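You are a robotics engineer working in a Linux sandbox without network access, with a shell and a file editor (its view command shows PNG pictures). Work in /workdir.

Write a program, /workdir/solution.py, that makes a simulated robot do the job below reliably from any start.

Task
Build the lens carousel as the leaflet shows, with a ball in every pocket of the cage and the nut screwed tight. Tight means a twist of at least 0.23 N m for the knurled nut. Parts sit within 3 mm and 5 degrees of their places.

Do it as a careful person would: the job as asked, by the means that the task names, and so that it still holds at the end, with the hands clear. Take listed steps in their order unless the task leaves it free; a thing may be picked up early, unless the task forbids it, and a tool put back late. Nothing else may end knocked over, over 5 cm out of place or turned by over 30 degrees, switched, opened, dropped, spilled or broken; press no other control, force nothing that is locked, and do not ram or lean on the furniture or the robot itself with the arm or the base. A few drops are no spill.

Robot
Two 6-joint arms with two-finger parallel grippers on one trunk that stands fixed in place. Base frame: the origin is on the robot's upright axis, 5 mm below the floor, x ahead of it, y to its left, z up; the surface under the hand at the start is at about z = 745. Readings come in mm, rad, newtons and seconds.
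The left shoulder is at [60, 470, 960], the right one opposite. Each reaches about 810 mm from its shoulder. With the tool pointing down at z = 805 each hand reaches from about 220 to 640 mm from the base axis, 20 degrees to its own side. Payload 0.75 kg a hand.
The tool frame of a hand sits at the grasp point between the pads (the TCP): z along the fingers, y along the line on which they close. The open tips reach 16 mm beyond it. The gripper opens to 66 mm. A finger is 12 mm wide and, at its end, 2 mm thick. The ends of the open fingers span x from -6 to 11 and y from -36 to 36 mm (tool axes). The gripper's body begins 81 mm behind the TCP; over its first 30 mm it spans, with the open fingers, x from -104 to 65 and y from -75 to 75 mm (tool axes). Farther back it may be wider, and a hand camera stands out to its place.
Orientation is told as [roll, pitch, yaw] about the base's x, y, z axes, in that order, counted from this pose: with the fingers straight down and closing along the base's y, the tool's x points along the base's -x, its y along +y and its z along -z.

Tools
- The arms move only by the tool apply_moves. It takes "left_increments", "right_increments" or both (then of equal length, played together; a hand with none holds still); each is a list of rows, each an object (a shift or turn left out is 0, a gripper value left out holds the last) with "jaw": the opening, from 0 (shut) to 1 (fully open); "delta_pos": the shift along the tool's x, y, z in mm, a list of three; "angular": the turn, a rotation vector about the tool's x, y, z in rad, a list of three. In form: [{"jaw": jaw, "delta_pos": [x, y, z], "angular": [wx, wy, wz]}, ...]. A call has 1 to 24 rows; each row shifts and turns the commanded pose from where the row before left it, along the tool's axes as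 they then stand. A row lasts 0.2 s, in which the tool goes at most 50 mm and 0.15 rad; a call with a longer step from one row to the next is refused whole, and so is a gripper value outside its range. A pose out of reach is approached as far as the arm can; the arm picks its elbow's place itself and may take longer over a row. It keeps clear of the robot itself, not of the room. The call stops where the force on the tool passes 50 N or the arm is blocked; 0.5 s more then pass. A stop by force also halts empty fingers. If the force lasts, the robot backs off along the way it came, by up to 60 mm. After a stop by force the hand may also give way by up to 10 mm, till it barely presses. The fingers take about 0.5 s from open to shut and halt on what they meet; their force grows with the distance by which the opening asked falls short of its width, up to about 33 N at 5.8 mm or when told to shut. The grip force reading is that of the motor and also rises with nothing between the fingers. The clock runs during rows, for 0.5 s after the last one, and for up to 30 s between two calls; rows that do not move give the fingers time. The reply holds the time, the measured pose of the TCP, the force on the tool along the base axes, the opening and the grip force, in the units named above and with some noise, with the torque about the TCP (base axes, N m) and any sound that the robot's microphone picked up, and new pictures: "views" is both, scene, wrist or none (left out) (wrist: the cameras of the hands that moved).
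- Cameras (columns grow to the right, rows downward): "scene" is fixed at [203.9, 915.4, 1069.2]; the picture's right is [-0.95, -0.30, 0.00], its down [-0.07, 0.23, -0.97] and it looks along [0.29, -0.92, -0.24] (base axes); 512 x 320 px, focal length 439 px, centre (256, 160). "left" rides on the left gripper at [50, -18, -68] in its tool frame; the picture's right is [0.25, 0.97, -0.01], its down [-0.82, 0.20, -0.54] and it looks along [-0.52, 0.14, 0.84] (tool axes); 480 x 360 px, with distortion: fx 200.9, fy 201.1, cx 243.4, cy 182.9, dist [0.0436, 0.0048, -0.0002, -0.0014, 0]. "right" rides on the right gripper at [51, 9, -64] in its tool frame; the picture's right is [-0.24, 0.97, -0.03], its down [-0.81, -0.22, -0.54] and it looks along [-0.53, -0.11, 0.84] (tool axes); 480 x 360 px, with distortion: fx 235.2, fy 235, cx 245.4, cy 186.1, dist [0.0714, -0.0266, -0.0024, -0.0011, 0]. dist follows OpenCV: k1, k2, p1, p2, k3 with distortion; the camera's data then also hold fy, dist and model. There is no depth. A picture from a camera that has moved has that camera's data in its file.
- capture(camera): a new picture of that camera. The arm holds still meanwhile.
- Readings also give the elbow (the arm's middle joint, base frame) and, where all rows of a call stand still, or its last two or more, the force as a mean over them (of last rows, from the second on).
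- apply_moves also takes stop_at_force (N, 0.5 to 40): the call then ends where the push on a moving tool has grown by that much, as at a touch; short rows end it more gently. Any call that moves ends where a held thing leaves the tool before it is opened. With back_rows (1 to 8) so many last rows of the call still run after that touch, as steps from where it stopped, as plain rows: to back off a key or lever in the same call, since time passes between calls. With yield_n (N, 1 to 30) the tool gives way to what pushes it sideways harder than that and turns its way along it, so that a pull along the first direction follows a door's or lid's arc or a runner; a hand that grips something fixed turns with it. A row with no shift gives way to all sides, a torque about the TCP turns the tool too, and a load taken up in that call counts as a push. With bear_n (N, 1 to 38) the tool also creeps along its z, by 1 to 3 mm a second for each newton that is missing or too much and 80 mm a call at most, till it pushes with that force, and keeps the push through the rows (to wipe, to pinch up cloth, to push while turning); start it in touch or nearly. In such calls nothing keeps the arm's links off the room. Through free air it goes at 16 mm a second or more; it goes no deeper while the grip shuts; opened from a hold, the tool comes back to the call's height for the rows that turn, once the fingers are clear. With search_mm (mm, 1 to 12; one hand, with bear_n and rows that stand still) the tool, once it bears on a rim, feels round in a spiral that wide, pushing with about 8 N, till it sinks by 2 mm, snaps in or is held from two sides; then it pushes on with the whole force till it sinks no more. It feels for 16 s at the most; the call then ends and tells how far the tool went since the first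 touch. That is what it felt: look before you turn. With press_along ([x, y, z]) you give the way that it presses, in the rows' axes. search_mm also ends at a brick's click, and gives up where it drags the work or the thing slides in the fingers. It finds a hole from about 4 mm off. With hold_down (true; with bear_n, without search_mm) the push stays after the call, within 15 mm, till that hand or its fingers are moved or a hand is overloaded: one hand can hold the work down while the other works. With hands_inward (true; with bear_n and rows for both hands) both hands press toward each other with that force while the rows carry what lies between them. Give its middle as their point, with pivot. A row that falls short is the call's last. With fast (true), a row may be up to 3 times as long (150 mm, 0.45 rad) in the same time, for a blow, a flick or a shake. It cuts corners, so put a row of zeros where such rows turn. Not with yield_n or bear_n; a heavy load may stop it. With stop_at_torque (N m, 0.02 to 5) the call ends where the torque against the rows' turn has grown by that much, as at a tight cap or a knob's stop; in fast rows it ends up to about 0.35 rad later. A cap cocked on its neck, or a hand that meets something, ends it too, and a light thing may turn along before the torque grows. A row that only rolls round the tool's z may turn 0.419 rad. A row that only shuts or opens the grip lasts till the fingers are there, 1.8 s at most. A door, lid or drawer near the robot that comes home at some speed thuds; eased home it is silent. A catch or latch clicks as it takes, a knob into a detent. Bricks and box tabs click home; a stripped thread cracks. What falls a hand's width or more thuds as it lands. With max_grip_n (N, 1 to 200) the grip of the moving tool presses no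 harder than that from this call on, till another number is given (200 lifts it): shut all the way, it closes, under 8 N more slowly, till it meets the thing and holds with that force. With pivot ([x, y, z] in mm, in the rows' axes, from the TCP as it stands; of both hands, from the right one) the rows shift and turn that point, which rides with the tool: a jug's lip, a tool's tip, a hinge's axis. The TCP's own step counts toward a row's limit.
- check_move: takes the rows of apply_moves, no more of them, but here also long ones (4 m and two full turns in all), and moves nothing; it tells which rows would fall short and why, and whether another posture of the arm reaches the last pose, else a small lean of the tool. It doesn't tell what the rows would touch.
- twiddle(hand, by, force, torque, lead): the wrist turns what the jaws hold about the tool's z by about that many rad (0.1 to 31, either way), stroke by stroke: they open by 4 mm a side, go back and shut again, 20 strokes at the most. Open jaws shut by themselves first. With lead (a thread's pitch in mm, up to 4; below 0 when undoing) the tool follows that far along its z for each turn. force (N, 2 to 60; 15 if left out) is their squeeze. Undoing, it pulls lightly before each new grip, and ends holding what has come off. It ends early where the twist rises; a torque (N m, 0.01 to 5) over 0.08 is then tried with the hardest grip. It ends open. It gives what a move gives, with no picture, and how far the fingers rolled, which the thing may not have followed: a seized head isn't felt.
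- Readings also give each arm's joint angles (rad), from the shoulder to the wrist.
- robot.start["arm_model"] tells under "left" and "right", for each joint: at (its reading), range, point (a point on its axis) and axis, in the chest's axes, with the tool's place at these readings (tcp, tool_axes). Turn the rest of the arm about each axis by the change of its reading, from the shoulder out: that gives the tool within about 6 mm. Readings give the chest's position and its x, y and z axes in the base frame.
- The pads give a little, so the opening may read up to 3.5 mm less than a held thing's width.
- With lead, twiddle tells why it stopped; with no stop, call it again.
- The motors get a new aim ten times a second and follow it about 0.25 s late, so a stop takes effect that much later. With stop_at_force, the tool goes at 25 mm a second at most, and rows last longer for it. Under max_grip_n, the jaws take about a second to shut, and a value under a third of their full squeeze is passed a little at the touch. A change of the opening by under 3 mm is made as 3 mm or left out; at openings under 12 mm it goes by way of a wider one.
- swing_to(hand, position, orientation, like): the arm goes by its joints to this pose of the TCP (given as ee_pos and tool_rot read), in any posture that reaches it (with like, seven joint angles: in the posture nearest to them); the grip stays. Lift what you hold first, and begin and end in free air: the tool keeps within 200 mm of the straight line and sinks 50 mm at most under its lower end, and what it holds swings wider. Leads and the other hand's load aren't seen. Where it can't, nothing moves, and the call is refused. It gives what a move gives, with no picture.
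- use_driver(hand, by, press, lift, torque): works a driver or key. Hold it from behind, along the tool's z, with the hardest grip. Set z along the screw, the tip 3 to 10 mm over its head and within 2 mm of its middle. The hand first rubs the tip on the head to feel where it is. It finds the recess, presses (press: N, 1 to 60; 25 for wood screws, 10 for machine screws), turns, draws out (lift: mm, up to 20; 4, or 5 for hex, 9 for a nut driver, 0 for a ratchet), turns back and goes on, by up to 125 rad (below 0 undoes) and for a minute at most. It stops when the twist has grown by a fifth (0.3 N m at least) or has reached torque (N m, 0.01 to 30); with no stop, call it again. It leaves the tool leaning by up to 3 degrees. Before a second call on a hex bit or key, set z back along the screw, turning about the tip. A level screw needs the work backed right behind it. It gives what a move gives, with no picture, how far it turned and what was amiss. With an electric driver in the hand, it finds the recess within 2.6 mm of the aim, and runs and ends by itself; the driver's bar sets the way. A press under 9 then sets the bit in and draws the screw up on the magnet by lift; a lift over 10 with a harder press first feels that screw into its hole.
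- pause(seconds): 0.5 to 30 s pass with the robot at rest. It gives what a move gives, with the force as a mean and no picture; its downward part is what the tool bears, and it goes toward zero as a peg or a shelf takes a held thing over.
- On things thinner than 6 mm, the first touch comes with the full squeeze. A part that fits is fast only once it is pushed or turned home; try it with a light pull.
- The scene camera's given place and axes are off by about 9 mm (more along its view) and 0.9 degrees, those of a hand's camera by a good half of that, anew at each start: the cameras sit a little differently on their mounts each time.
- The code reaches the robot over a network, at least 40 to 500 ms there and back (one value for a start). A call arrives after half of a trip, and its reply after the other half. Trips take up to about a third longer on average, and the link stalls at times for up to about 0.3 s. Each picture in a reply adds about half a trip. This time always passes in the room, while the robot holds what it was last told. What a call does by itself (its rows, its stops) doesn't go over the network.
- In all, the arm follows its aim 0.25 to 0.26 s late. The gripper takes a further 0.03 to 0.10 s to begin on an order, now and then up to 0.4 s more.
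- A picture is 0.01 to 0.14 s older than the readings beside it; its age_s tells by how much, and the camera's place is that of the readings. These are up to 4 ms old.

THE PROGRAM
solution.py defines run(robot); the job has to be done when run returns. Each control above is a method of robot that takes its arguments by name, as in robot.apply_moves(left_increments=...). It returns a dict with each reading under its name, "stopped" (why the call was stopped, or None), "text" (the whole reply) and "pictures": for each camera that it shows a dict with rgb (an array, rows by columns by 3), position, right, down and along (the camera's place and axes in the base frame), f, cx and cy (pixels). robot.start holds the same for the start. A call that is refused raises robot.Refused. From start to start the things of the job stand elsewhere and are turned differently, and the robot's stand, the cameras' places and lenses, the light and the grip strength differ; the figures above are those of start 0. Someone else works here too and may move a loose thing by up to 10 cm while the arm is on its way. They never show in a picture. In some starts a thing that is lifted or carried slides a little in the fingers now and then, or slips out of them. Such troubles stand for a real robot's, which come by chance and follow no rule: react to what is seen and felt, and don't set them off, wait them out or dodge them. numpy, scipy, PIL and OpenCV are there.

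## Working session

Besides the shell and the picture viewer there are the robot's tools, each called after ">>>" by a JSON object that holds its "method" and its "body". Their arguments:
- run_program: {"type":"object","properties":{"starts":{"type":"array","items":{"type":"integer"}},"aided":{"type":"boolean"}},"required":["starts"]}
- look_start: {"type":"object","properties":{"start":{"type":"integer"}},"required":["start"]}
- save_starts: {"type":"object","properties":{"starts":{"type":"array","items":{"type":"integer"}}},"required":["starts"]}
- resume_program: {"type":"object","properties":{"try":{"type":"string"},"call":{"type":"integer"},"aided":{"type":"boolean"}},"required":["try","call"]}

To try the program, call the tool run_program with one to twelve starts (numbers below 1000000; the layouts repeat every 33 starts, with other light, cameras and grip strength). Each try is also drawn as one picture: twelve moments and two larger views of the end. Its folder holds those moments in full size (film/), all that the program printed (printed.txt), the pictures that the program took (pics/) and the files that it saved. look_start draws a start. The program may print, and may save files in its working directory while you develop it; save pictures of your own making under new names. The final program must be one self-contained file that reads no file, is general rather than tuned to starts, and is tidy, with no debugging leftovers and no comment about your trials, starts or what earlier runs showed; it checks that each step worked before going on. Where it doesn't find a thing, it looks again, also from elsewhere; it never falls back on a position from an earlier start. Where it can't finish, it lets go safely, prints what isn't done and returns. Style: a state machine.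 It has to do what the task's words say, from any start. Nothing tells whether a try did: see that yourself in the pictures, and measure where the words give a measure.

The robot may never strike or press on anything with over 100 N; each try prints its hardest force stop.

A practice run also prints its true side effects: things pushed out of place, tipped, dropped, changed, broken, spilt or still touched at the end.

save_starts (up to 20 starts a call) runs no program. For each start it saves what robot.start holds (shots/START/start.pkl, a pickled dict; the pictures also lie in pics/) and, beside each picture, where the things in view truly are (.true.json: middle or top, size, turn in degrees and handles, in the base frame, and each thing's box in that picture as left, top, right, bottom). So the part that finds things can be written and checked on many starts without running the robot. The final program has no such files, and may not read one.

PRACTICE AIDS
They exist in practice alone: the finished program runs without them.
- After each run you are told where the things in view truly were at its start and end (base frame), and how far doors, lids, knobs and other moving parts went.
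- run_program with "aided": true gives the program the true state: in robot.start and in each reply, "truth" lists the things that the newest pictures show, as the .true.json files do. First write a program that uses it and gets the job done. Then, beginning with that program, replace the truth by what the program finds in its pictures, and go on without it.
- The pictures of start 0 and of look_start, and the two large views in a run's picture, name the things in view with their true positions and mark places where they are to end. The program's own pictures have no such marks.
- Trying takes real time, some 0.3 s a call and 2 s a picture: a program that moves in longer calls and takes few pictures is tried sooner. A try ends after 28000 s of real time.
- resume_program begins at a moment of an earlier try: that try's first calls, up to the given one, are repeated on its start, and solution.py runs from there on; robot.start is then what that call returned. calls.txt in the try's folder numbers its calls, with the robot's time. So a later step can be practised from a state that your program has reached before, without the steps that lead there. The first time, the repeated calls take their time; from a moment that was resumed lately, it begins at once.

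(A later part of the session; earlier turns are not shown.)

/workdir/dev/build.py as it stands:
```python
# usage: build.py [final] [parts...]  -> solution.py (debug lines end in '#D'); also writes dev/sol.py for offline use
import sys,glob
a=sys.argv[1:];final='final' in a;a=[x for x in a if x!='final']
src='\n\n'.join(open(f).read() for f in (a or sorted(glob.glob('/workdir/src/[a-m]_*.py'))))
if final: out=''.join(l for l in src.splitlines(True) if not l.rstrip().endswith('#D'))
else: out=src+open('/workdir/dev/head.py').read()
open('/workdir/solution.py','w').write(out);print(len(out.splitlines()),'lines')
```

```bash
cd /workdir && grep -a "seat? washer" runs/02[7-9]*/log.txt runs/030*/log.txt | sed -E 's/runs.//; s/.log.txt//' | awk -F']' '{split($2,a," "); print a[2]+0.2*a[3], $0}' | sort -g | head -6;  grep -a "seat? bush" runs/02[7-9]*/log.txt runs/030*/log.txt | sed -E 's/runs.//; s/.log.txt//' | awk -F']' '{split($2,a," "); print a[2]+0.2*a[3], $0}' | sort -g | sed -n 5,8p; grep -a "seat? nut" runs/02[7-9]*/log.txt runs/030*/log.txt | sed -E 's/runs.//; s/.log.txt//' | awk -F']' '{split($2,a," "); print a[2]+0.2*a[3], $0}' | sort -g | head -9; grep -a "seat? disc" runs/02[7-9]*/log.txt | grep -- "-5\."
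```

```text
0.288 028_start74:  seat? washer [ 1.8 -1.4  4.3] 0.0 0.24 0.24 [(397, -139, 765, 0, -108)]
0.47 029_start85:  seat? washer [-0.4 -1.   0.7] 0.0 0.45 0.1 [(461, 118, 818, 0, 103)]
0.582 027_start97:  seat? washer [0.6 0.9 0.6] 0.0 0.51 0.36 [(432, 138, 812, 0, -123)]
0.634 027_start65:  seat? washer [-0.7 -0.7  1.4] 0.0 0.54 0.47 [(434, 65, 793, 0, -101)]
0.64 027_start90:  seat? washer [ 0.5 -1.   1.7] 0.0 0.56 0.4 [(442, 58, 812, 0, -100)]
0.66 028_start75:  seat? washer [ 0.6 -1.   1.4] 0.0 0.62 0.2 [(430, 60, 816, 0, -136)]
0.654 029_start85:  seat? bush [1.2 0.3 0.5] 0.0 0.63 0.12 [(461, 117, 773, 0, -123)]
0.736 028_start75:  seat? bush [0.8 1.3 0.3] 0.0 0.65 0.43 [(430, 61, 771, 0, 105)]
0.764 027_start65:  seat? bush [0.2 0.3 0.6] 0.0 0.64 0.62 [(434, 65, 753, 0, 35)]
0.776 030_start104:  seat? bush [-0.1  0.2  0.2] 0.0 0.6 0.88 [(312, 109, 765, 0, -143)]
0.12 027_start65:  seat? nut [ -1.6  -1.4 -11.5] 0.0 0.12 0.0 [(225, -348, 741, 14, 82)]
0.196 028_start75:  seat? nut [-0.7 -1.9 -2.3] 0.0 0.18 0.08 []
0.198 028_start75:  seat? nut [ 1.4 -0.5 -6.9] 0.0 0.19 0.04 []
0.612 029_start85:  seat? nut [0.5 0.2 5.7] 0.0 0.59 0.11 []
0.67 027_start98:  seat? nut [-0.6 -0.1  4.7] 0.0 0.47 1.0 [(405, 28, 802, 0, -7)]
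0.686 029_start81:  seat? nut [0.1 0.  6.9] 0.0 0.62 0.33 []
0.69 030_start89:  seat? nut [ 1.6 -0.7 -3.6] 0.0 0.49 1.0 []
0.72 028_start78:  seat? nut [ 1.  -0.4 -5. ] 0.0 0.52 1.0 [(391, 47, 816, 0, -45)]
0.74 027_start98:  seat? nut [-0.2 -0.1 -3.5] 0.0 0.54 1.0 [(413, 19, 796, 0, -53)]
runs/028_start79/log.txt:  seat? disc [-1.3  2.1 -5.5] 0.97 0.65 1.0 [(332, -115, 756, 0, 33)]
runs/028_start84/log.txt:  seat? disc [-2.  -2.1 -5. ] 0.3 0.45 1.0 [(410, -220, 757, 0, -93)]
runs/028_start84/log.txt:  seat? disc [-1.9  1.6 -5. ] 0.67 0.58 1.0 [(410, -220, 757, 0, -93)]
```

```bash
cd /workdir && for r in 029_start85 028_start75; do grep -a -E "^== (inspect|screw|tighten|survey) \w+ (washer|nut|\[\])|seat\? (washer|nut)|stuck" runs/$r/log.txt | cut -c1-130|tail -16; done; cat dev/seq.py
```

```text
== inspect right washer 667.4 498
  seat? washer [-0.4 -1.   0.7] 0.0 0.45 0.1 [(461, 118, 818, 0, 103)]
== inspect left washer 629.5 504
  seat? washer [ 0.5 -1.3 -0.7] 0.0 0.78 1.0 [(461, 118, 818, 0, 103)]
== inspect right nut 733.7 544
  seat? nut [0.5 0.2 5.7] 0.0 0.59 0.11 []
== screw right [] 739.1 549
== inspect left [] 686.6 550
  seat? nut [-0.7 -1.6  6.9] 0.0 0.76 1.0 []
== screw left [] 749.4 554
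== inspect left [] 858.2 612
  seat? nut [ 0.3 -1.5 -4.7] 0.0 0.63 1.0 []
== screw left [] 866.7 617
== tighten left [] 871.6 622
  seat? washer [ 0.6 -1.   1.4] 0.0 0.62 0.2 [(430, 60, 816, 0, -136)]
== inspect right nut 781.4 550
  seat? nut [-0.7 -1.9 -2.3] 0.0 0.18 0.08 []
== inspect left nut 713.5 556
  seat? nut [ 1.4 -0.5 -6.9] 0.0 0.19 0.04 []
  stuck? [-2.9  1.6 77.1] 0.03
== inspect right nut 839.5 591
  seat? nut [ 1.8 -0.7  5.9] 0.0 0.68 0.83 []
== screw right [] 845.4 596
== inspect left [] 803.1 597
  seat? nut [ 1.3 -0.6  4.6] 0.0 0.74 1.0 []
== screw left [] 855.8 601
== inspect left [] 951.7 651
  seat? nut [ 1.1 -0.7 -5.5] 0.0 0.63 1.0 []
== screw left [] 957.2 656
== tighten left [] 962.6 661
# seq.py run a b names...: truth of things at each picture between calls a and b; montage of these pictures in tmp/m.png
import sys,pickle,numpy as np
sys.path.insert(0,'/workdir/dev');from mont import mont
L=pickle.load(open(f'/workdir/runs/{sys.argv[1]}/log.pkl','rb'));ims=[];lab=[]
for i in range(int(sys.argv[2]),min(len(L),int(sys.argv[3]))):
    o=L[i][2]
    for h,p in (o.get('pictures') or {}).items():
        ims.append(p['rgb'][:,:,::-1]);lab.append(i)
        if sys.argv[4:]: print(i,h[0],[(*map(int,t['centre']),t['tilt'],int(t['yaw'])) for t in o.get('truth') or [] if any(t['name'].endswith(n) for n in sys.argv[4:])])
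n=len(ims);mont(ims,3 if n<=6 else 4,'/workdir/tmp/m.png',1 if n<=3 else .8 if n<=6 else .62,lab)
```

```bash
cd /workdir && ls && wc -l src/*.py solution.py && cat src/f_job.py
```

```text
dev
pics
runs
shots
solution.py
src
start0
tmp
   329 src/a_arm.py
   212 src/b_cam.py
   399 src/c_parts.py
   245 src/d_scene.py
   240 src/e_hand.py
   495 src/f_job.py
    28 src/x_body.py
     5 src/x_k.py
    10 src/x_survey.py
  1901 solution.py
  3864 total
# ---------------------------------------------------------------- the job

# Where the left hand takes its survey pictures: x, y, z, heading and lean. The right one mirrors them.
SURVEY = np.array([(270, 130, 980, -0.3, 0.0), (350, 30, 950, -0.8, 0.1), (440, 140, 930, -0.4, 0.1),
                   (260, 240, 920, -0.5, 0.0), (400, 280, 990, 0.3, 0.0), (470, 330, 925, -0.5, 0.15),
                   (270, 380, 950, 0.1, 0.0), (450, 480, 930, 0.4, 0.0), (300, 520, 960, -0.3, 0.0)])
SPINDLE_TOP, BUSH_TOP, BOSS_TOP = BASE.height, SEATS[BUSH] + BUSH.height, SEATS[BUSH]
# The rims that each part has to pass on its way down, and the height at which it is let go.
GATES = {RACE: ([BOSS_TOP], None), BUSH: ([SPINDLE_TOP], 25), CAGE: ([SPINDLE_TOP, BUSH_TOP], 24.5),
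         DISC: ([SPINDLE_TOP, BUSH_TOP], 39), PLATTER: ([SPINDLE_TOP, BUSH_TOP], 41),
         WASHER: ([SPINDLE_TOP], 72), NUT: ([SPINDLE_TOP], None)}
ON_BUSH = CAGE, DISC, PLATTER
PITCH = 1.25
SNUG, TIGHT = 0.1, 0.23  # N m
MOST_TROUBLES, MOST_SURVEYS, MOST_SLIDES, MOST_NUDGES, MOST_STEPS = 25, 5, 6, 4, 400
FAILED_MEASUREMENTS = (ArithmeticError, LookupError, ValueError, cv2.error)  # as when a view shows too little


class Assembly:
    """The state machine: each state does one step and returns the state that follows."""

    def __init__(self, robot):
        self.robot = robot
        self.hands = [Hand(robot, "right"), Hand(robot, "left")]
        self.hand, self.scene = self.hands[0], None
        self.part = self.plan = None  # the part in work and how it is held
        self.hint = None  # where the part that is wanted next was last known to be
        self.searched, self.taken = [], []  # the spots where it has been sought, and the parts as they were picked up
        self.doubt = None  # a pocket that has to be felt
        self.watched = None  # the base as the parked hand last saw it
        self.surveys = self.slides = self.nudges = self.troubles = 0
        self.last_trouble = None
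        self.snug = self.tight = False

    def run(self):
        state, steps = self.survey, 0
        while state and self.troubles < MOST_TROUBLES and steps < MOST_STEPS:
            log('==', state.__name__, self.hand.arm.side, self.scene and self.scene.missing[:1] and self.scene.missing[0].name, self.hand.arm.reply['time'], len(_CALLS))  #D
            state, steps = self.attempt(state), steps + 1
        if self.scene:
            self.attempt(self.recover)
            for hand in self.hands:
                self.attempt(hand.park)
        self.report()

    def attempt(self, state):
        try:
            return state()
        except (Trouble, self.robot.Refused, *FAILED_MEASUREMENTS) as trouble:
            log('!! TROUBLE', trouble, '' if isinstance(trouble, Trouble) else 'BUG ' + __import__('traceback').format_exc())  #D
            self.troubles, self.last_trouble = self.troubles + 1, trouble
            if not self.scene:
                return self.survey
            return self.release if state == self.recover else self.recover

    def report(self):
        undone = [f"the {kind.name} is not in place" for kind in (self.scene.missing if self.scene else SEATS)]
        undone += ["the nut is not tight"] * (not self.tight)
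        print("Not done: " + "; ".join(undone) if undone else "The carousel is built and the nut is tight.")
        if undone and self.last_trouble:
            print(f"The last trouble was: {self.last_trouble}")

    @property
    def other(self):
        return self.hands[self.hand is self.hands[0]]

    @property
    def nearest(self):
        """The hand that stands nearest to the base; in a close call, the one in use."""
        foot = self.scene.base.foot
        return min(self.hands, key=lambda hand: flat(foot - hand.arm.shoulder) - 15 * (hand is self.hand))

    def use(self, hand):
        self.hands[hand is self.hands[0]].park()
        self.hand = hand

    def survey(self):
        """Looks over the whole table with both hands, each time from a little elsewhere."""
        shifted = SURVEY + np.random.default_rng(self.surveys).uniform(-1, 1, SURVEY.shape) * [20, 25, 10, 0.2, 0]
        self.surveys += 1
        if self.surveys > MOST_SURVEYS:
            return None
        views = []
        if not self.scene:
            self.hands[1].arm.move(SURVEY[-1, :3], attitude(0.0))
        for hand in self.hands:
            if self.scene:
                self.use(hand)
            hand.arm.set_jaw(FULL_OPENING)
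            for x, y, z, heading, lean in shifted[::-hand.arm.sign]:
                go = hand.travel if self.scene else hand.arm.move
                go(np.array([x, y * hand.arm.sign, z]), attitude(heading * hand.arm.sign, lean))
                views.append(hand.camera.look())
            if self.surveys == 1:
                hand.camera.fit_mount(views[-len(SURVEY):])
        for view in views:
            view.update()
        if not self.scene:
            spots = calibrate([hand.arm for hand in self.hands], views)
            for hand in self.hands:
                hand.camera.fit_cast(views, leaflet_points(spots, TABLE_HEIGHTS.mean()))
            self.scene = self.hands[0].scene = self.hands[1].scene = Scene(TopView(views, *TABLE_AREA, 1.6), spots)
            log('  base', self.scene.base.foot, self.scene.size * 170, truth('base'))  #D
        elif not self.scene.find_stack(TopView(views, *TABLE_AREA, 1.6)):
            return self.survey
        self.scene.find_loose(self.scene.top)
        self.search_from(self.hint)
        return self.change_hands

    def change_hands(self):
        """Goes on with the hand that is nearest to the base."""
        self.use(self.nearest)
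        return self.inspect

    def awkwardness(self, spots, allowance=0.0):
        """How much the hands would have to lean to work at these spots; the nut needs one upright."""
        excess = np.array([flat(spots - hand.arm.shoulder - hand.arm.error[6:]) for hand in self.hands])
        excess -= WRIST_REACH + allowance
        return (np.clip(excess / 216 - 0.05, 0, None) ** 2).sum(0) + 0.02 * np.clip(excess.min(0) + 40, 0, None)

    def fetch_base(self):
        """Slides the base over bare table if it stands too far from the hands."""
        scene, base = self.scene, self.scene.base
        shifts = lattice(*[np.arange(-160, 161, 5.0)] * 2, [0])
        room = sample(scene.room, scene.top.pixels(base.foot + np.linspace(0, 1, 20)[:, None, None] * shifts))
        shifts = shifts[room.min(0) >= min(BASE.radius * scene.size + 9, room[0, 0] - 1)]
        costs = self.awkwardness(base.foot + shifts) + 0.0003 * flat(shifts)
        if costs.min() > self.awkwardness(base.foot, 12) - 0.04 or self.slides == MOST_SLIDES:
            return self.choose if scene.missing else self.screw
        if self.hand is not self.nearest:
            return self.change_hands
        self.slides += 1
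        hand, arm, shift = self.hand, self.hand.arm, shifts[costs.argmin()]
        log('  shift', shift, [flat(base.foot + shift - h.arm.shoulder).round() for h in self.hands])  #D
        handle = [part for part in scene.built() if part.kind in (BASE, BUSH, DISC, PLATTER)][-1]
        tip, axes = hold_pose(handle, *hand.stance(handle, LEANS, lift=70, stack=False)[1:])
        hand.close_on(handle, tip, axes)
        hand.check_grip(handle)
        arm.move(*arm.within_reach(tip + shift, axes), step=10, learn=0, slack=60)
        if flat(arm.tip - arm.goal[0]) > 12:
            arm.move(at_height(1.7 * arm.goal[0] - 0.7 * arm.tip, tip[2]), step=10, learn=0, slack=60)
            arm.relax()
        scene.base = base.moved(at_height(arm.tip - tip, 0))
        hand.let_go(14)
        return self.inspect

    def inspect(self):
        """Looks closely at the carousel: where it stands and whether the next part is seated on it."""
        scene, before, views = self.scene, self.scene.base.foot, self.hand.study_stack()
        if NUT in scene.stack:
            scene.stack.remove(NUT)
        kind = scene.missing[0]
        expected = kind is not BALL and all(part.kind is not kind for part in scene.loose)
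        if not scene.locate_stack(views, [scene.seat(kind)] * expected):
            return self.survey
        if flat(scene.base.foot - before) > 25:
            return self.inspect
        if kind is BALL:
            self.doubt = scene.doubtful_pocket(views)
            if self.doubt:
                return self.feel_pocket if self.hand is self.nearest else self.change_hands
        else:
            self.part = scene.seated(kind, views)
        if scene.filled.all() if kind is BALL else self.part:
            scene.stack.append(kind)
            scene.loose = [part for part in scene.loose if part.kind is not kind]
            self.search_from(None)
            if kind is CAGE:
                scene.read_cage(views)
        elif expected and self.hand is not self.nearest:
            return self.change_hands
        elif expected:
            self.part = scene.hanging(kind, views)
            if plausible(self.part):
                return self.free
        return self.fetch_base

    def free(self):
        """Decides what to do about a part that hangs above its seat; at last it is taken off again."""
        kind = self.part.kind
        wedged = kind in ON_BUSH and self.part.foot[2] < self.scene.seat(kind, BUSH_TOP - 4).foot[2]
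        if self.nudges < MOST_NUDGES and (wedged or kind is RACE):
            self.nudges += 1
            return self.press_home if wedged else self.nudge
        self.nudges = 0
        self.scene.loose.append(self.part)
        return self.fetch_base

    def press_home(self):
        """Pushes a part that is wedged on the bush down with the open fingertips."""
        hand, seat = self.hand, self.scene.seat(self.part.kind)
        tip, axes = hold_pose(seat, *hand.stance(seat, LEANS, lift=70, stack=False)[1:])
        hand.arm.set_jaw(62 * self.scene.size)
        hand.travel(tip + (self.part.foot[2] - seat.foot[2] + 20) * UP, axes)
        hand.arm.settle(hand.arm.goal[0], 2.5, 4)
        hand.arm.move(tip - 2 * UP, step=6, learn=0, press=6, slack=60)
        hand.rise(100)
        return self.inspect

    def feel_pocket(self):
        """Shuts the fingers over a pocket to learn whether it holds a ball."""
        hand, (index, seen) = self.hand, self.doubt
        ball = self.scene.ball_seats()[index].moved(3.5 * UP)
        hand.close_on(ball, *hold_pose(ball, *hand.stance(ball.moved(6 * UP), LEANS)[1:]))
        self.scene.note_pocket(index, seen, hand.arm.opening > 5)
        hand.let_go(8)
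        return self.inspect

    def nudge(self):
        """Pushes a race that hangs on the boss toward the middle, so that it drops."""
        scene, hand = self.scene, self.hand
        outward = direction(bearing(self.part.foot - scene.base.foot))
        rim = scene.base.foot + scene.size * (RACE.radius * outward + 13.3 * UP)
        ends = [Part(BALL, rim + way * outward, 1.0) for way in (flat(self.part.foot - scene.base.foot) + 12, -5)]
        plan = hand.stance(max(ends, key=lambda end: flat(end.foot - hand.arm.shoulder)), LEANS, stack=False)[1:]
        (start, axes), (finish, _) = (hold_pose(end, *plan) for end in ends)
        hand.arm.set_jaw(0)
        hand.travel(start + 20 * UP, axes)
        hand.arm.descend(start)
        hand.arm.move(finish, step=4, learn=0)
        hand.arm.move(start, step=10, learn=0)
        hand.rise(100)
        return self.inspect

    def route(self, hand, part, drawbacks=None):
        """How a hand best takes a part so that it can also set it down: cost, heading, lean and side."""
        scene = self.scene
        if part.kind is BALL:
            take = hand.stance(part, LEANS, drawbacks=drawbacks)
            return (take[0] + self.best_pocket(hand)[0], *take[1:])
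        best = np.inf, 0, 0, 1
        for lean, side in lattice(LEANS, (1, -1) if part.kind is RACE else (1,)):
            if 2 * lean ** 2 < best[0]:
                take = hand.stance(part, [lean], [side], drawbacks=drawbacks)
                give = hand.stance(scene.seat(part.kind), [lean], [side], 110 - SEATS[part.kind], stack=False)
                best = min(best, (take[0] + give[0], *take[1:]))
        return best

    def best_pocket(self, hand):
        """The empty pocket that is farthest from the hand: cost, heading, lean and side, and the seat."""
        seats = [seat for seat, filled in zip(self.scene.ball_seats(), self.scene.filled) if not filled]
        seat = max(seats, key=lambda seat: flat(seat.foot - hand.arm.shoulder))
        return (*hand.stance(seat.moved(9 * UP), LEANS), seat)

    def choose(self):
        """Picks the next part and the hand for it."""
        kind = self.scene.missing[0]
        leads = [part for part in self.scene.loose if part.kind is kind]
        if not leads:
            return self.search
        self.part = min(leads, key=self.scene.tries)
        costs = [self.route(hand, self.part)[0] - 0.03 * (hand is self.hand) for hand in self.hands]
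        log('  costs', costs)  #D
        if min(costs) == np.inf or self.scene.tries(self.part) >= MOST_TRIES:
            self.scene.loose.remove(self.part)
            self.scene.tried.append(self.part)
            return self.choose
        if self.hands[np.argmin(costs)] is not self.hand:
            self.use(self.hands[np.argmin(costs)])
            return self.sight_base
        return self.sight_base if kind in ON_BUSH else self.take

    def sight_base(self):
        """Measures the base anew with the hand that is to set the part on it."""
        before = self.scene.base.foot
        found = self.scene.locate_stack(self.hand.study_stack())
        if self.part.kind in ON_BUSH:
            self.watched = self.scene.measure_stack([self.other.camera.look()], upright=0.5)
        return self.take if found and flat(self.scene.base.foot - before) < 12 else self.inspect

    def search(self):
        """Looks closely for the next part at the likeliest spot that has not been searched yet."""
        scene, kind = self.scene, self.scene.missing[0]
        company = [part.foot for part in scene.loose + self.taken if (part.kind in (BALL, PLATTER)) == (kind is BALL)]
        hint = np.mean(company or [scene.base.foot], 0) if self.hint is None else self.hint
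        spots = at_height(hint, scene.table + 9) + lattice(np.arange(-550, 551, 110), np.arange(-1120, 1121, 140), [0])
        for spot in sorted(spots, key=lambda spot: flat(spot - hint)):
            spans = [flat(spot - hand.arm.shoulder) - 100 * (hand is self.hand) for hand in self.hands]
            if (scene.on_table(spot) > 0 and min(spans) < 700 and flat(spot - hint) < 150 + 200 * self.surveys
                    and all(flat(spot - other) > 50 for other in self.searched)):
                self.searched.append(spot)
                self.use(self.hands[np.argmin(spans)])
                scene.loose += scene.find_near(kind, self.hand.study(spot, 175), spot)
                log('  search', spot, [(p.foot.round().tolist(), round(p.score, 2)) for p in scene.loose if p.kind is kind], truth('l ball' if kind is BALL else kind.name)[-3:])  #D
                return self.choose
        return self.survey

    def search_from(self, hint):
        """Has the next search begin anew, at a given place or among the other parts."""
        self.hint, self.searched = hint, []

    def take(self):
        """Looks closely at the next part and picks it up."""
        scene, hand, lead = self.scene, self.hand, self.part
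        swing = (0.0, 0.5, -0.5)[scene.tries(lead)]
        scene.tried.append(lead)
        views = hand.study(lead.world(lead.kind.height / 2 * UP), 115 + 0.6 * lead.kind.radius, swing)
        part = confirm(lead, views, scene.near(lead), 7.5, 6)
        log('  close', part.kind.name, part.foot, 'd', part.foot - lead.foot, np.degrees(part.tilt), part.score, 'lead', lead.score, sorted(truth('l ball' if part.kind is BALL else part.kind.name), key=lambda t: flat(t[:3] - part.foot))[:1])  #D
        scene.loose.remove(lead)
        if not plausible(part, 0.8 if swing and part.kind is not BALL else 1.0) or scene.pocketed(part):
            if plausible(lead, 1.5 if lead.kind is BALL else 1.1) and not self.searched:
                self.search_from(lead.foot)
            return self.choose
        scene.loose.insert(0, part)
        cost, *self.plan = self.route(hand, part, hand.drawbacks(part, views, swing))
        log('  plan', cost, np.array(self.plan) * 100)  #D
        if cost == np.inf:
            raise Trouble(f"the {part.kind.name} is out of reach")
        self.search_from(part.foot)
        # The race is held by its upper edge so that it can enter the boss; if that has failed, it is taken deeper.
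        deeper = 2.0 * (part.kind is RACE and sum(other.kind is RACE for other in scene.tried) > 1)
        tip, axes = hold_pose(part, *self.plan)
        hand.pick(part, tip - deeper * UP, axes)
        self.taken.append(part)
        return self.drop_in if part.kind is BALL else self.thread_on

    def bring(self, foot, axes, step):
        """Carries the load to a place over the base; returns the view there, or None if the base has moved away."""
        scene, hand, before = self.scene, self.hand, self.scene.base.foot
        hand.travel(*hand.pose_for(foot, axes), step=step)
        view = hand.check_load()
        if hand.load.kind in ON_BUSH:
            # These hide the base from their own hand, but the other one sees whether it has moved.
            seen = scene.measure_stack([self.other.camera.look()], [hand.carried()], upright=0.5)
            if seen and self.watched and flat(seen.foot - self.watched.foot) > 5:
                scene.base, self.watched = scene.base.moved(at_height(seen.foot - self.watched.foot, 0)), seen
        elif not scene.locate_stack([view], [hand.carried()], upright=0.5):
            raise Trouble("the base is not to be seen")
        return view if flat(scene.base.foot - before) < 12 else None

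    def drop_in(self):
        """Sets the ball into an empty pocket."""
        scene, hand = self.scene, self.hand
        _, heading, lean, _, seat = self.best_pocket(hand)
        view = self.bring(seat.foot + 32 * UP, attitude(heading, lean), 16)
        if not view:
            return self.drop_in
        scene.read_cage([view], [hand.carried()])
        index = np.argmin([flat(other.foot - seat.foot) + 999 * filled
                           for other, filled in zip(scene.ball_seats(), scene.filled)])
        tip = hand.pose_for(scene.ball_seats()[index].foot)[0]
        tip[2] = scene.table + scene.size * (SEATS[CAGE] + CAGE.tubes[0][3]) + 2 + 5.6 * abs(np.sin(lean))
        hand.arm.settle(tip + 8 * UP)
        if hand.arm.descend(tip) > 5:
            raise Trouble("the ball does not go into its pocket")
        hand.check_grip(hand.load)
        hand.let_go(5)
        scene.note_pocket(index, 1.0, True)
        self.search_from(None)
        return self.inspect

    def thread_on(self):
        """Brings the part over the spindle and feels it down to its seat."""
        scene, hand, kind = self.scene, self.hand, self.hand.load.kind
        (_, lean, side), (gates, release) = self.plan, GATES[kind]
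        for _ in range(3):
            heading = hand.stance(scene.seat(kind), [lean], [side], 110 - SEATS[kind], stack=False)[1]
            if self.bring(scene.seat(kind, SPINDLE_TOP + 20).foot, attitude(heading, lean), 25):
                hand.arm.move(*hand.pose_for(scene.seat(kind, SPINDLE_TOP + 12).foot, attitude(heading, lean)))
                if all(self.pass_gate(scene.seat(kind, height).foot) for height in gates):
                    break
        else:
            raise Trouble(f"the {kind.name} does not go on")
        hand.source = None  # lifting it now might draw the bush out with it
        if release:
            hand.lower(scene.seat(kind, release).foot[2])
            log('  lowered', hand.carried().foot - scene.seat(kind).foot)  #D
        self.search_from(scene.base.foot)
        if kind is RACE:
            hand.load = None
            hand.arm.set_jaw(hand.arm.opening + 5)
            hand.arm.move(hand.arm.tip + 2 * UP, learn=0)
        hand.let_go(12 if kind is RACE else 7)
        return self.inspect

    def pass_gate(self, gate):
        """Gets the load's bore over a rim of the carousel."""
        hand, arm, kind = self.hand, self.hand.arm, self.hand.load.kind
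        if kind is NUT:
            # It sinks so little that the spindle's height has to be known by touch.
            beside = min(gate + np.outer([7, -7], arm.goal[1][:, 1]), key=lambda point: flat(point - arm.shoulder))
            arm.settle(hand.pose_for(beside + 5 * UP)[0])
            arm.move(*hand.pose_for(beside), step=5, learn=0, press=8)
            log('  touch', hand.carried().foot - gate)  #D
            gate = at_height(gate, hand.carried().foot[2])
            arm.move(*hand.pose_for(at_height(beside, gate[2] + 8)), learn=0)
        arm.settle(hand.pose_for(gate + 5 * UP)[0], 1.0, 2.5)
        if kind is RACE:
            # The inner finger lands on the boss, so the race can only be rubbed into its lead-in.
            hand.feel_past(gate, 1.5, 4)
            arm.move(*hand.pose_for(gate), learn=0, press=flat(gate - arm.shoulder) / 55)
            return True
        return hand.feel_past(gate, 2.2 if kind.wide else 1.5)

    def reach_nut(self):
        """Lowers the upright hand round the nut on the spindle."""
        hand, arm = self.hand, self.hand.arm
        tip, axes = hold_pose(self.part, bearing(self.part.foot - arm.shoulder), 0)
        arm.set_jaw(jaw_opening(self.part))
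        hand.travel(tip + 25 * UP, axes)
        arm.settle(tip + 16 * UP, 2.5, 4)
        arm.move(tip, step=10, learn=SIDEWAYS_ONLY)

    def grip_nut(self):
        """Takes the nut anew with the wrist rolled back, ready for a stroke."""
        arm = self.hand.arm
        if arm.bend.any():
            arm.relax()
        arm.set_jaw(jaw_opening(self.part))
        arm.roll_back()
        tip, axes = hold_pose(self.part, bearing(-arm.pose()[1][:, 0]), 0)
        arm.goal = tip + TIP[0] * axes[:, 0], axes
        arm.settle(arm.goal[0], 1.2, 2.0)
        arm.set_jaw(0)
        self.hand.check_grip(self.part)

    def stroke(self):
        """Turns the nut by nearly a full turn; True if it gets snug on the way."""
        arm = self.hand.arm
        self.grip_nut()
        arm.move(arm.tip, learn=0, press=3)
        try:
            arm.roll(5.7, 0.24, stop_at_torque=2 * SNUG)
            snug = arm.reading("ft_torque")[2] > SNUG and arm.feel("ft_torque", 3) > SNUG
        except Trouble:
            snug = True
        log('  roll', arm.q[5], arm.reading("ft_torque")[2], arm.tip, arm.reading("force"))  #D
        tip, axes = arm.pose()
        height = max(self.part.foot[2] - 0.9 * PITCH, self.scene.seat(NUT).foot[2])
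        self.part = replace(self.part, foot=at_height(tip - TIP[0] * axes[:, 0], height))
        return snug

    def screw(self):
        """Runs the nut down, stroke by stroke, until it is snug."""
        if self.hand is not self.nearest:
            return self.change_hands
        arm = self.hand.arm
        self.reach_nut()
        if self.snug and self.part.foot[2] < self.scene.seat(NUT).foot[2] + 5:
            return self.tighten
        if self.snug:
            # It binds high on the thread, so it is undone a little before the next strokes.
            self.snug = False
            arm.set_jaw(0)
            arm.roll(-2.4)
            raise Trouble("the nut binds on the thread")
        self.snug = any(self.stroke() for _ in range(12))
        arm.set_jaw(jaw_opening(self.part))
        arm.note_roll()
        self.hand.rise(100)
        return self.inspect

    def tighten(self):
        """Turns the nut tight while pressing on it, so that the base does not turn along."""
        arm, self.snug = self.hand.arm, False
        for push, margin in ((18, 0.12), (26, 0.05)):
            self.grip_nut()
            rest, tip = arm.feel("force", 3), arm.tip
            for press in range(8, 70, 6):
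                arm.move(tip, learn=0, press=press)
                if arm.feel("force", 1) - rest > push:
                    break
            for _ in range(25):
                arm.roll(0.025)
                twist = arm.feel("ft_torque", 1)
                log('  tighten', arm.q[5] * 100, twist, arm.tip, arm.reading('force'))  #D
                if twist > TIGHT + margin and arm.feel("ft_torque", 5) > TIGHT + margin:
                    self.tight = True
                    return None
        raise Trouble("the nut does not get tight")

    def recover(self):
        """Frees the hand: what it still holds goes back to where it lay."""
        hand = self.hand
        if not (hand.load and hand.source and hand.holds(hand.load)):
            return self.release()
        if hand.load.kind in HEAVY:
            hand.lifting_reach -= 25
        hand.put_back()
        return self.inspect

    def release(self):
        """Lets go where the hand is and draws it clear."""
        hand = self.hand
        if hand.load:
            self.search_from(hand.carried().foot)
        if hand.arm.bend.any():
            hand.arm.relax()
        hand.let_go(10)
        return self.inspect


def run(robot):
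    Assembly(robot).run()
```

```bash
cd /workdir && python dev/build.py && wc -l solution.py && cat dev/sum.py && cat dev/head.py
```

```text
1954 lines
1954 solution.py
# compact story of a run: sum.py 022 [starts]
import sys,glob,re
for f in sorted(glob.glob(f'/workdir/runs/{sys.argv[1]}_start*/log.txt')):
    st=f.split('start')[1][:-8]
    if sys.argv[2:] and st not in sys.argv[2:]: continue
    o=[];part=None;tw=[];sh=[]
    for l in open(f):
        w=l.split()
        if l.startswith('=='):
            if w[3]!=part: part=w[3];o.append(f' |{part[:4]}@{w[5]} ')
            o.append(dict(survey='SURVEY',take='t',thread_on='o',drop_in='d',nudge='NUDGE',press_home='PRESS',free='F',feel_pocket='FEEL',screw='w',tighten='T').get(w[1],''));c=w[5]
        elif l.startswith('!!'): o.append(f'<{c}:{l[11:].strip()[:70]}>')
        elif l.startswith('  search'): o.append('s')
        elif l.startswith('  shift'): o.append('B')
        elif l.startswith('  roll'): o.append('r')
        elif l.startswith('  past') and int(w[2])>0: o.append(f'p{w[2]}')
        elif l.startswith('  tighten'): tw.append(w[2])
        elif l.startswith('   extra'): o.append('{'+l[10:70].strip()+'}')
    print(st,re.sub(r'([srt])\1{3,}',lambda m:f'{m[1]}x{len(m[0])} ',''.join(o)),' '.join(tw[-6:]))


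import pickle as _pk, time as _tm
np.set_printoptions(precision=1, suppress=True, linewidth=200, legacy="1.25")
_LOG = open('log.txt', 'w'); _CALLS = []; _T = {}
def log(*a): print(*[round(float(x), 2) if isinstance(x, (float, np.floating)) else x for x in a], file=_LOG, flush=True)
def truth(n): return [(*map(int, t['centre'][:2]), int(t['foot_top_z'][0]) if t['tilt'] < 3 else int(t['centre'][2]), t['tilt'], int(t['yaw'])) for t in _T.get('t', []) if t['name'].endswith(n)]
class _Spy:
    def __init__(s, r): s._r = r; s.start = r.start; s.Refused = r.Refused; _CALLS.append(('start', {}, r.start))
    def __getattr__(s, n):
        def f(**k):
            o = getattr(s._r, n)(**k); _CALLS.append((n, k, {a: b for a, b in o.items() if a != 'text'}))
            if o.get('truth'): _T['t'] = o['truth']
            x = {a: b for a, b in o.items() if not a.startswith(('left_', 'right_', 'chest', 't', 'pict', 'stop')) and 'joints allow' not in a and b}
            if x: log('   extra', x)
            if n == 'capture': log('   pic', len(_CALLS) - 1)
            return o
        return f
_run = run
def run(robot):
    t = _tm.time()
    try: _run(_Spy(robot))
    finally:
        log('real', _tm.time() - t, 'cpu', _tm.process_time()); _pk.dump(_CALLS, open('log.pkl', 'wb'))
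```

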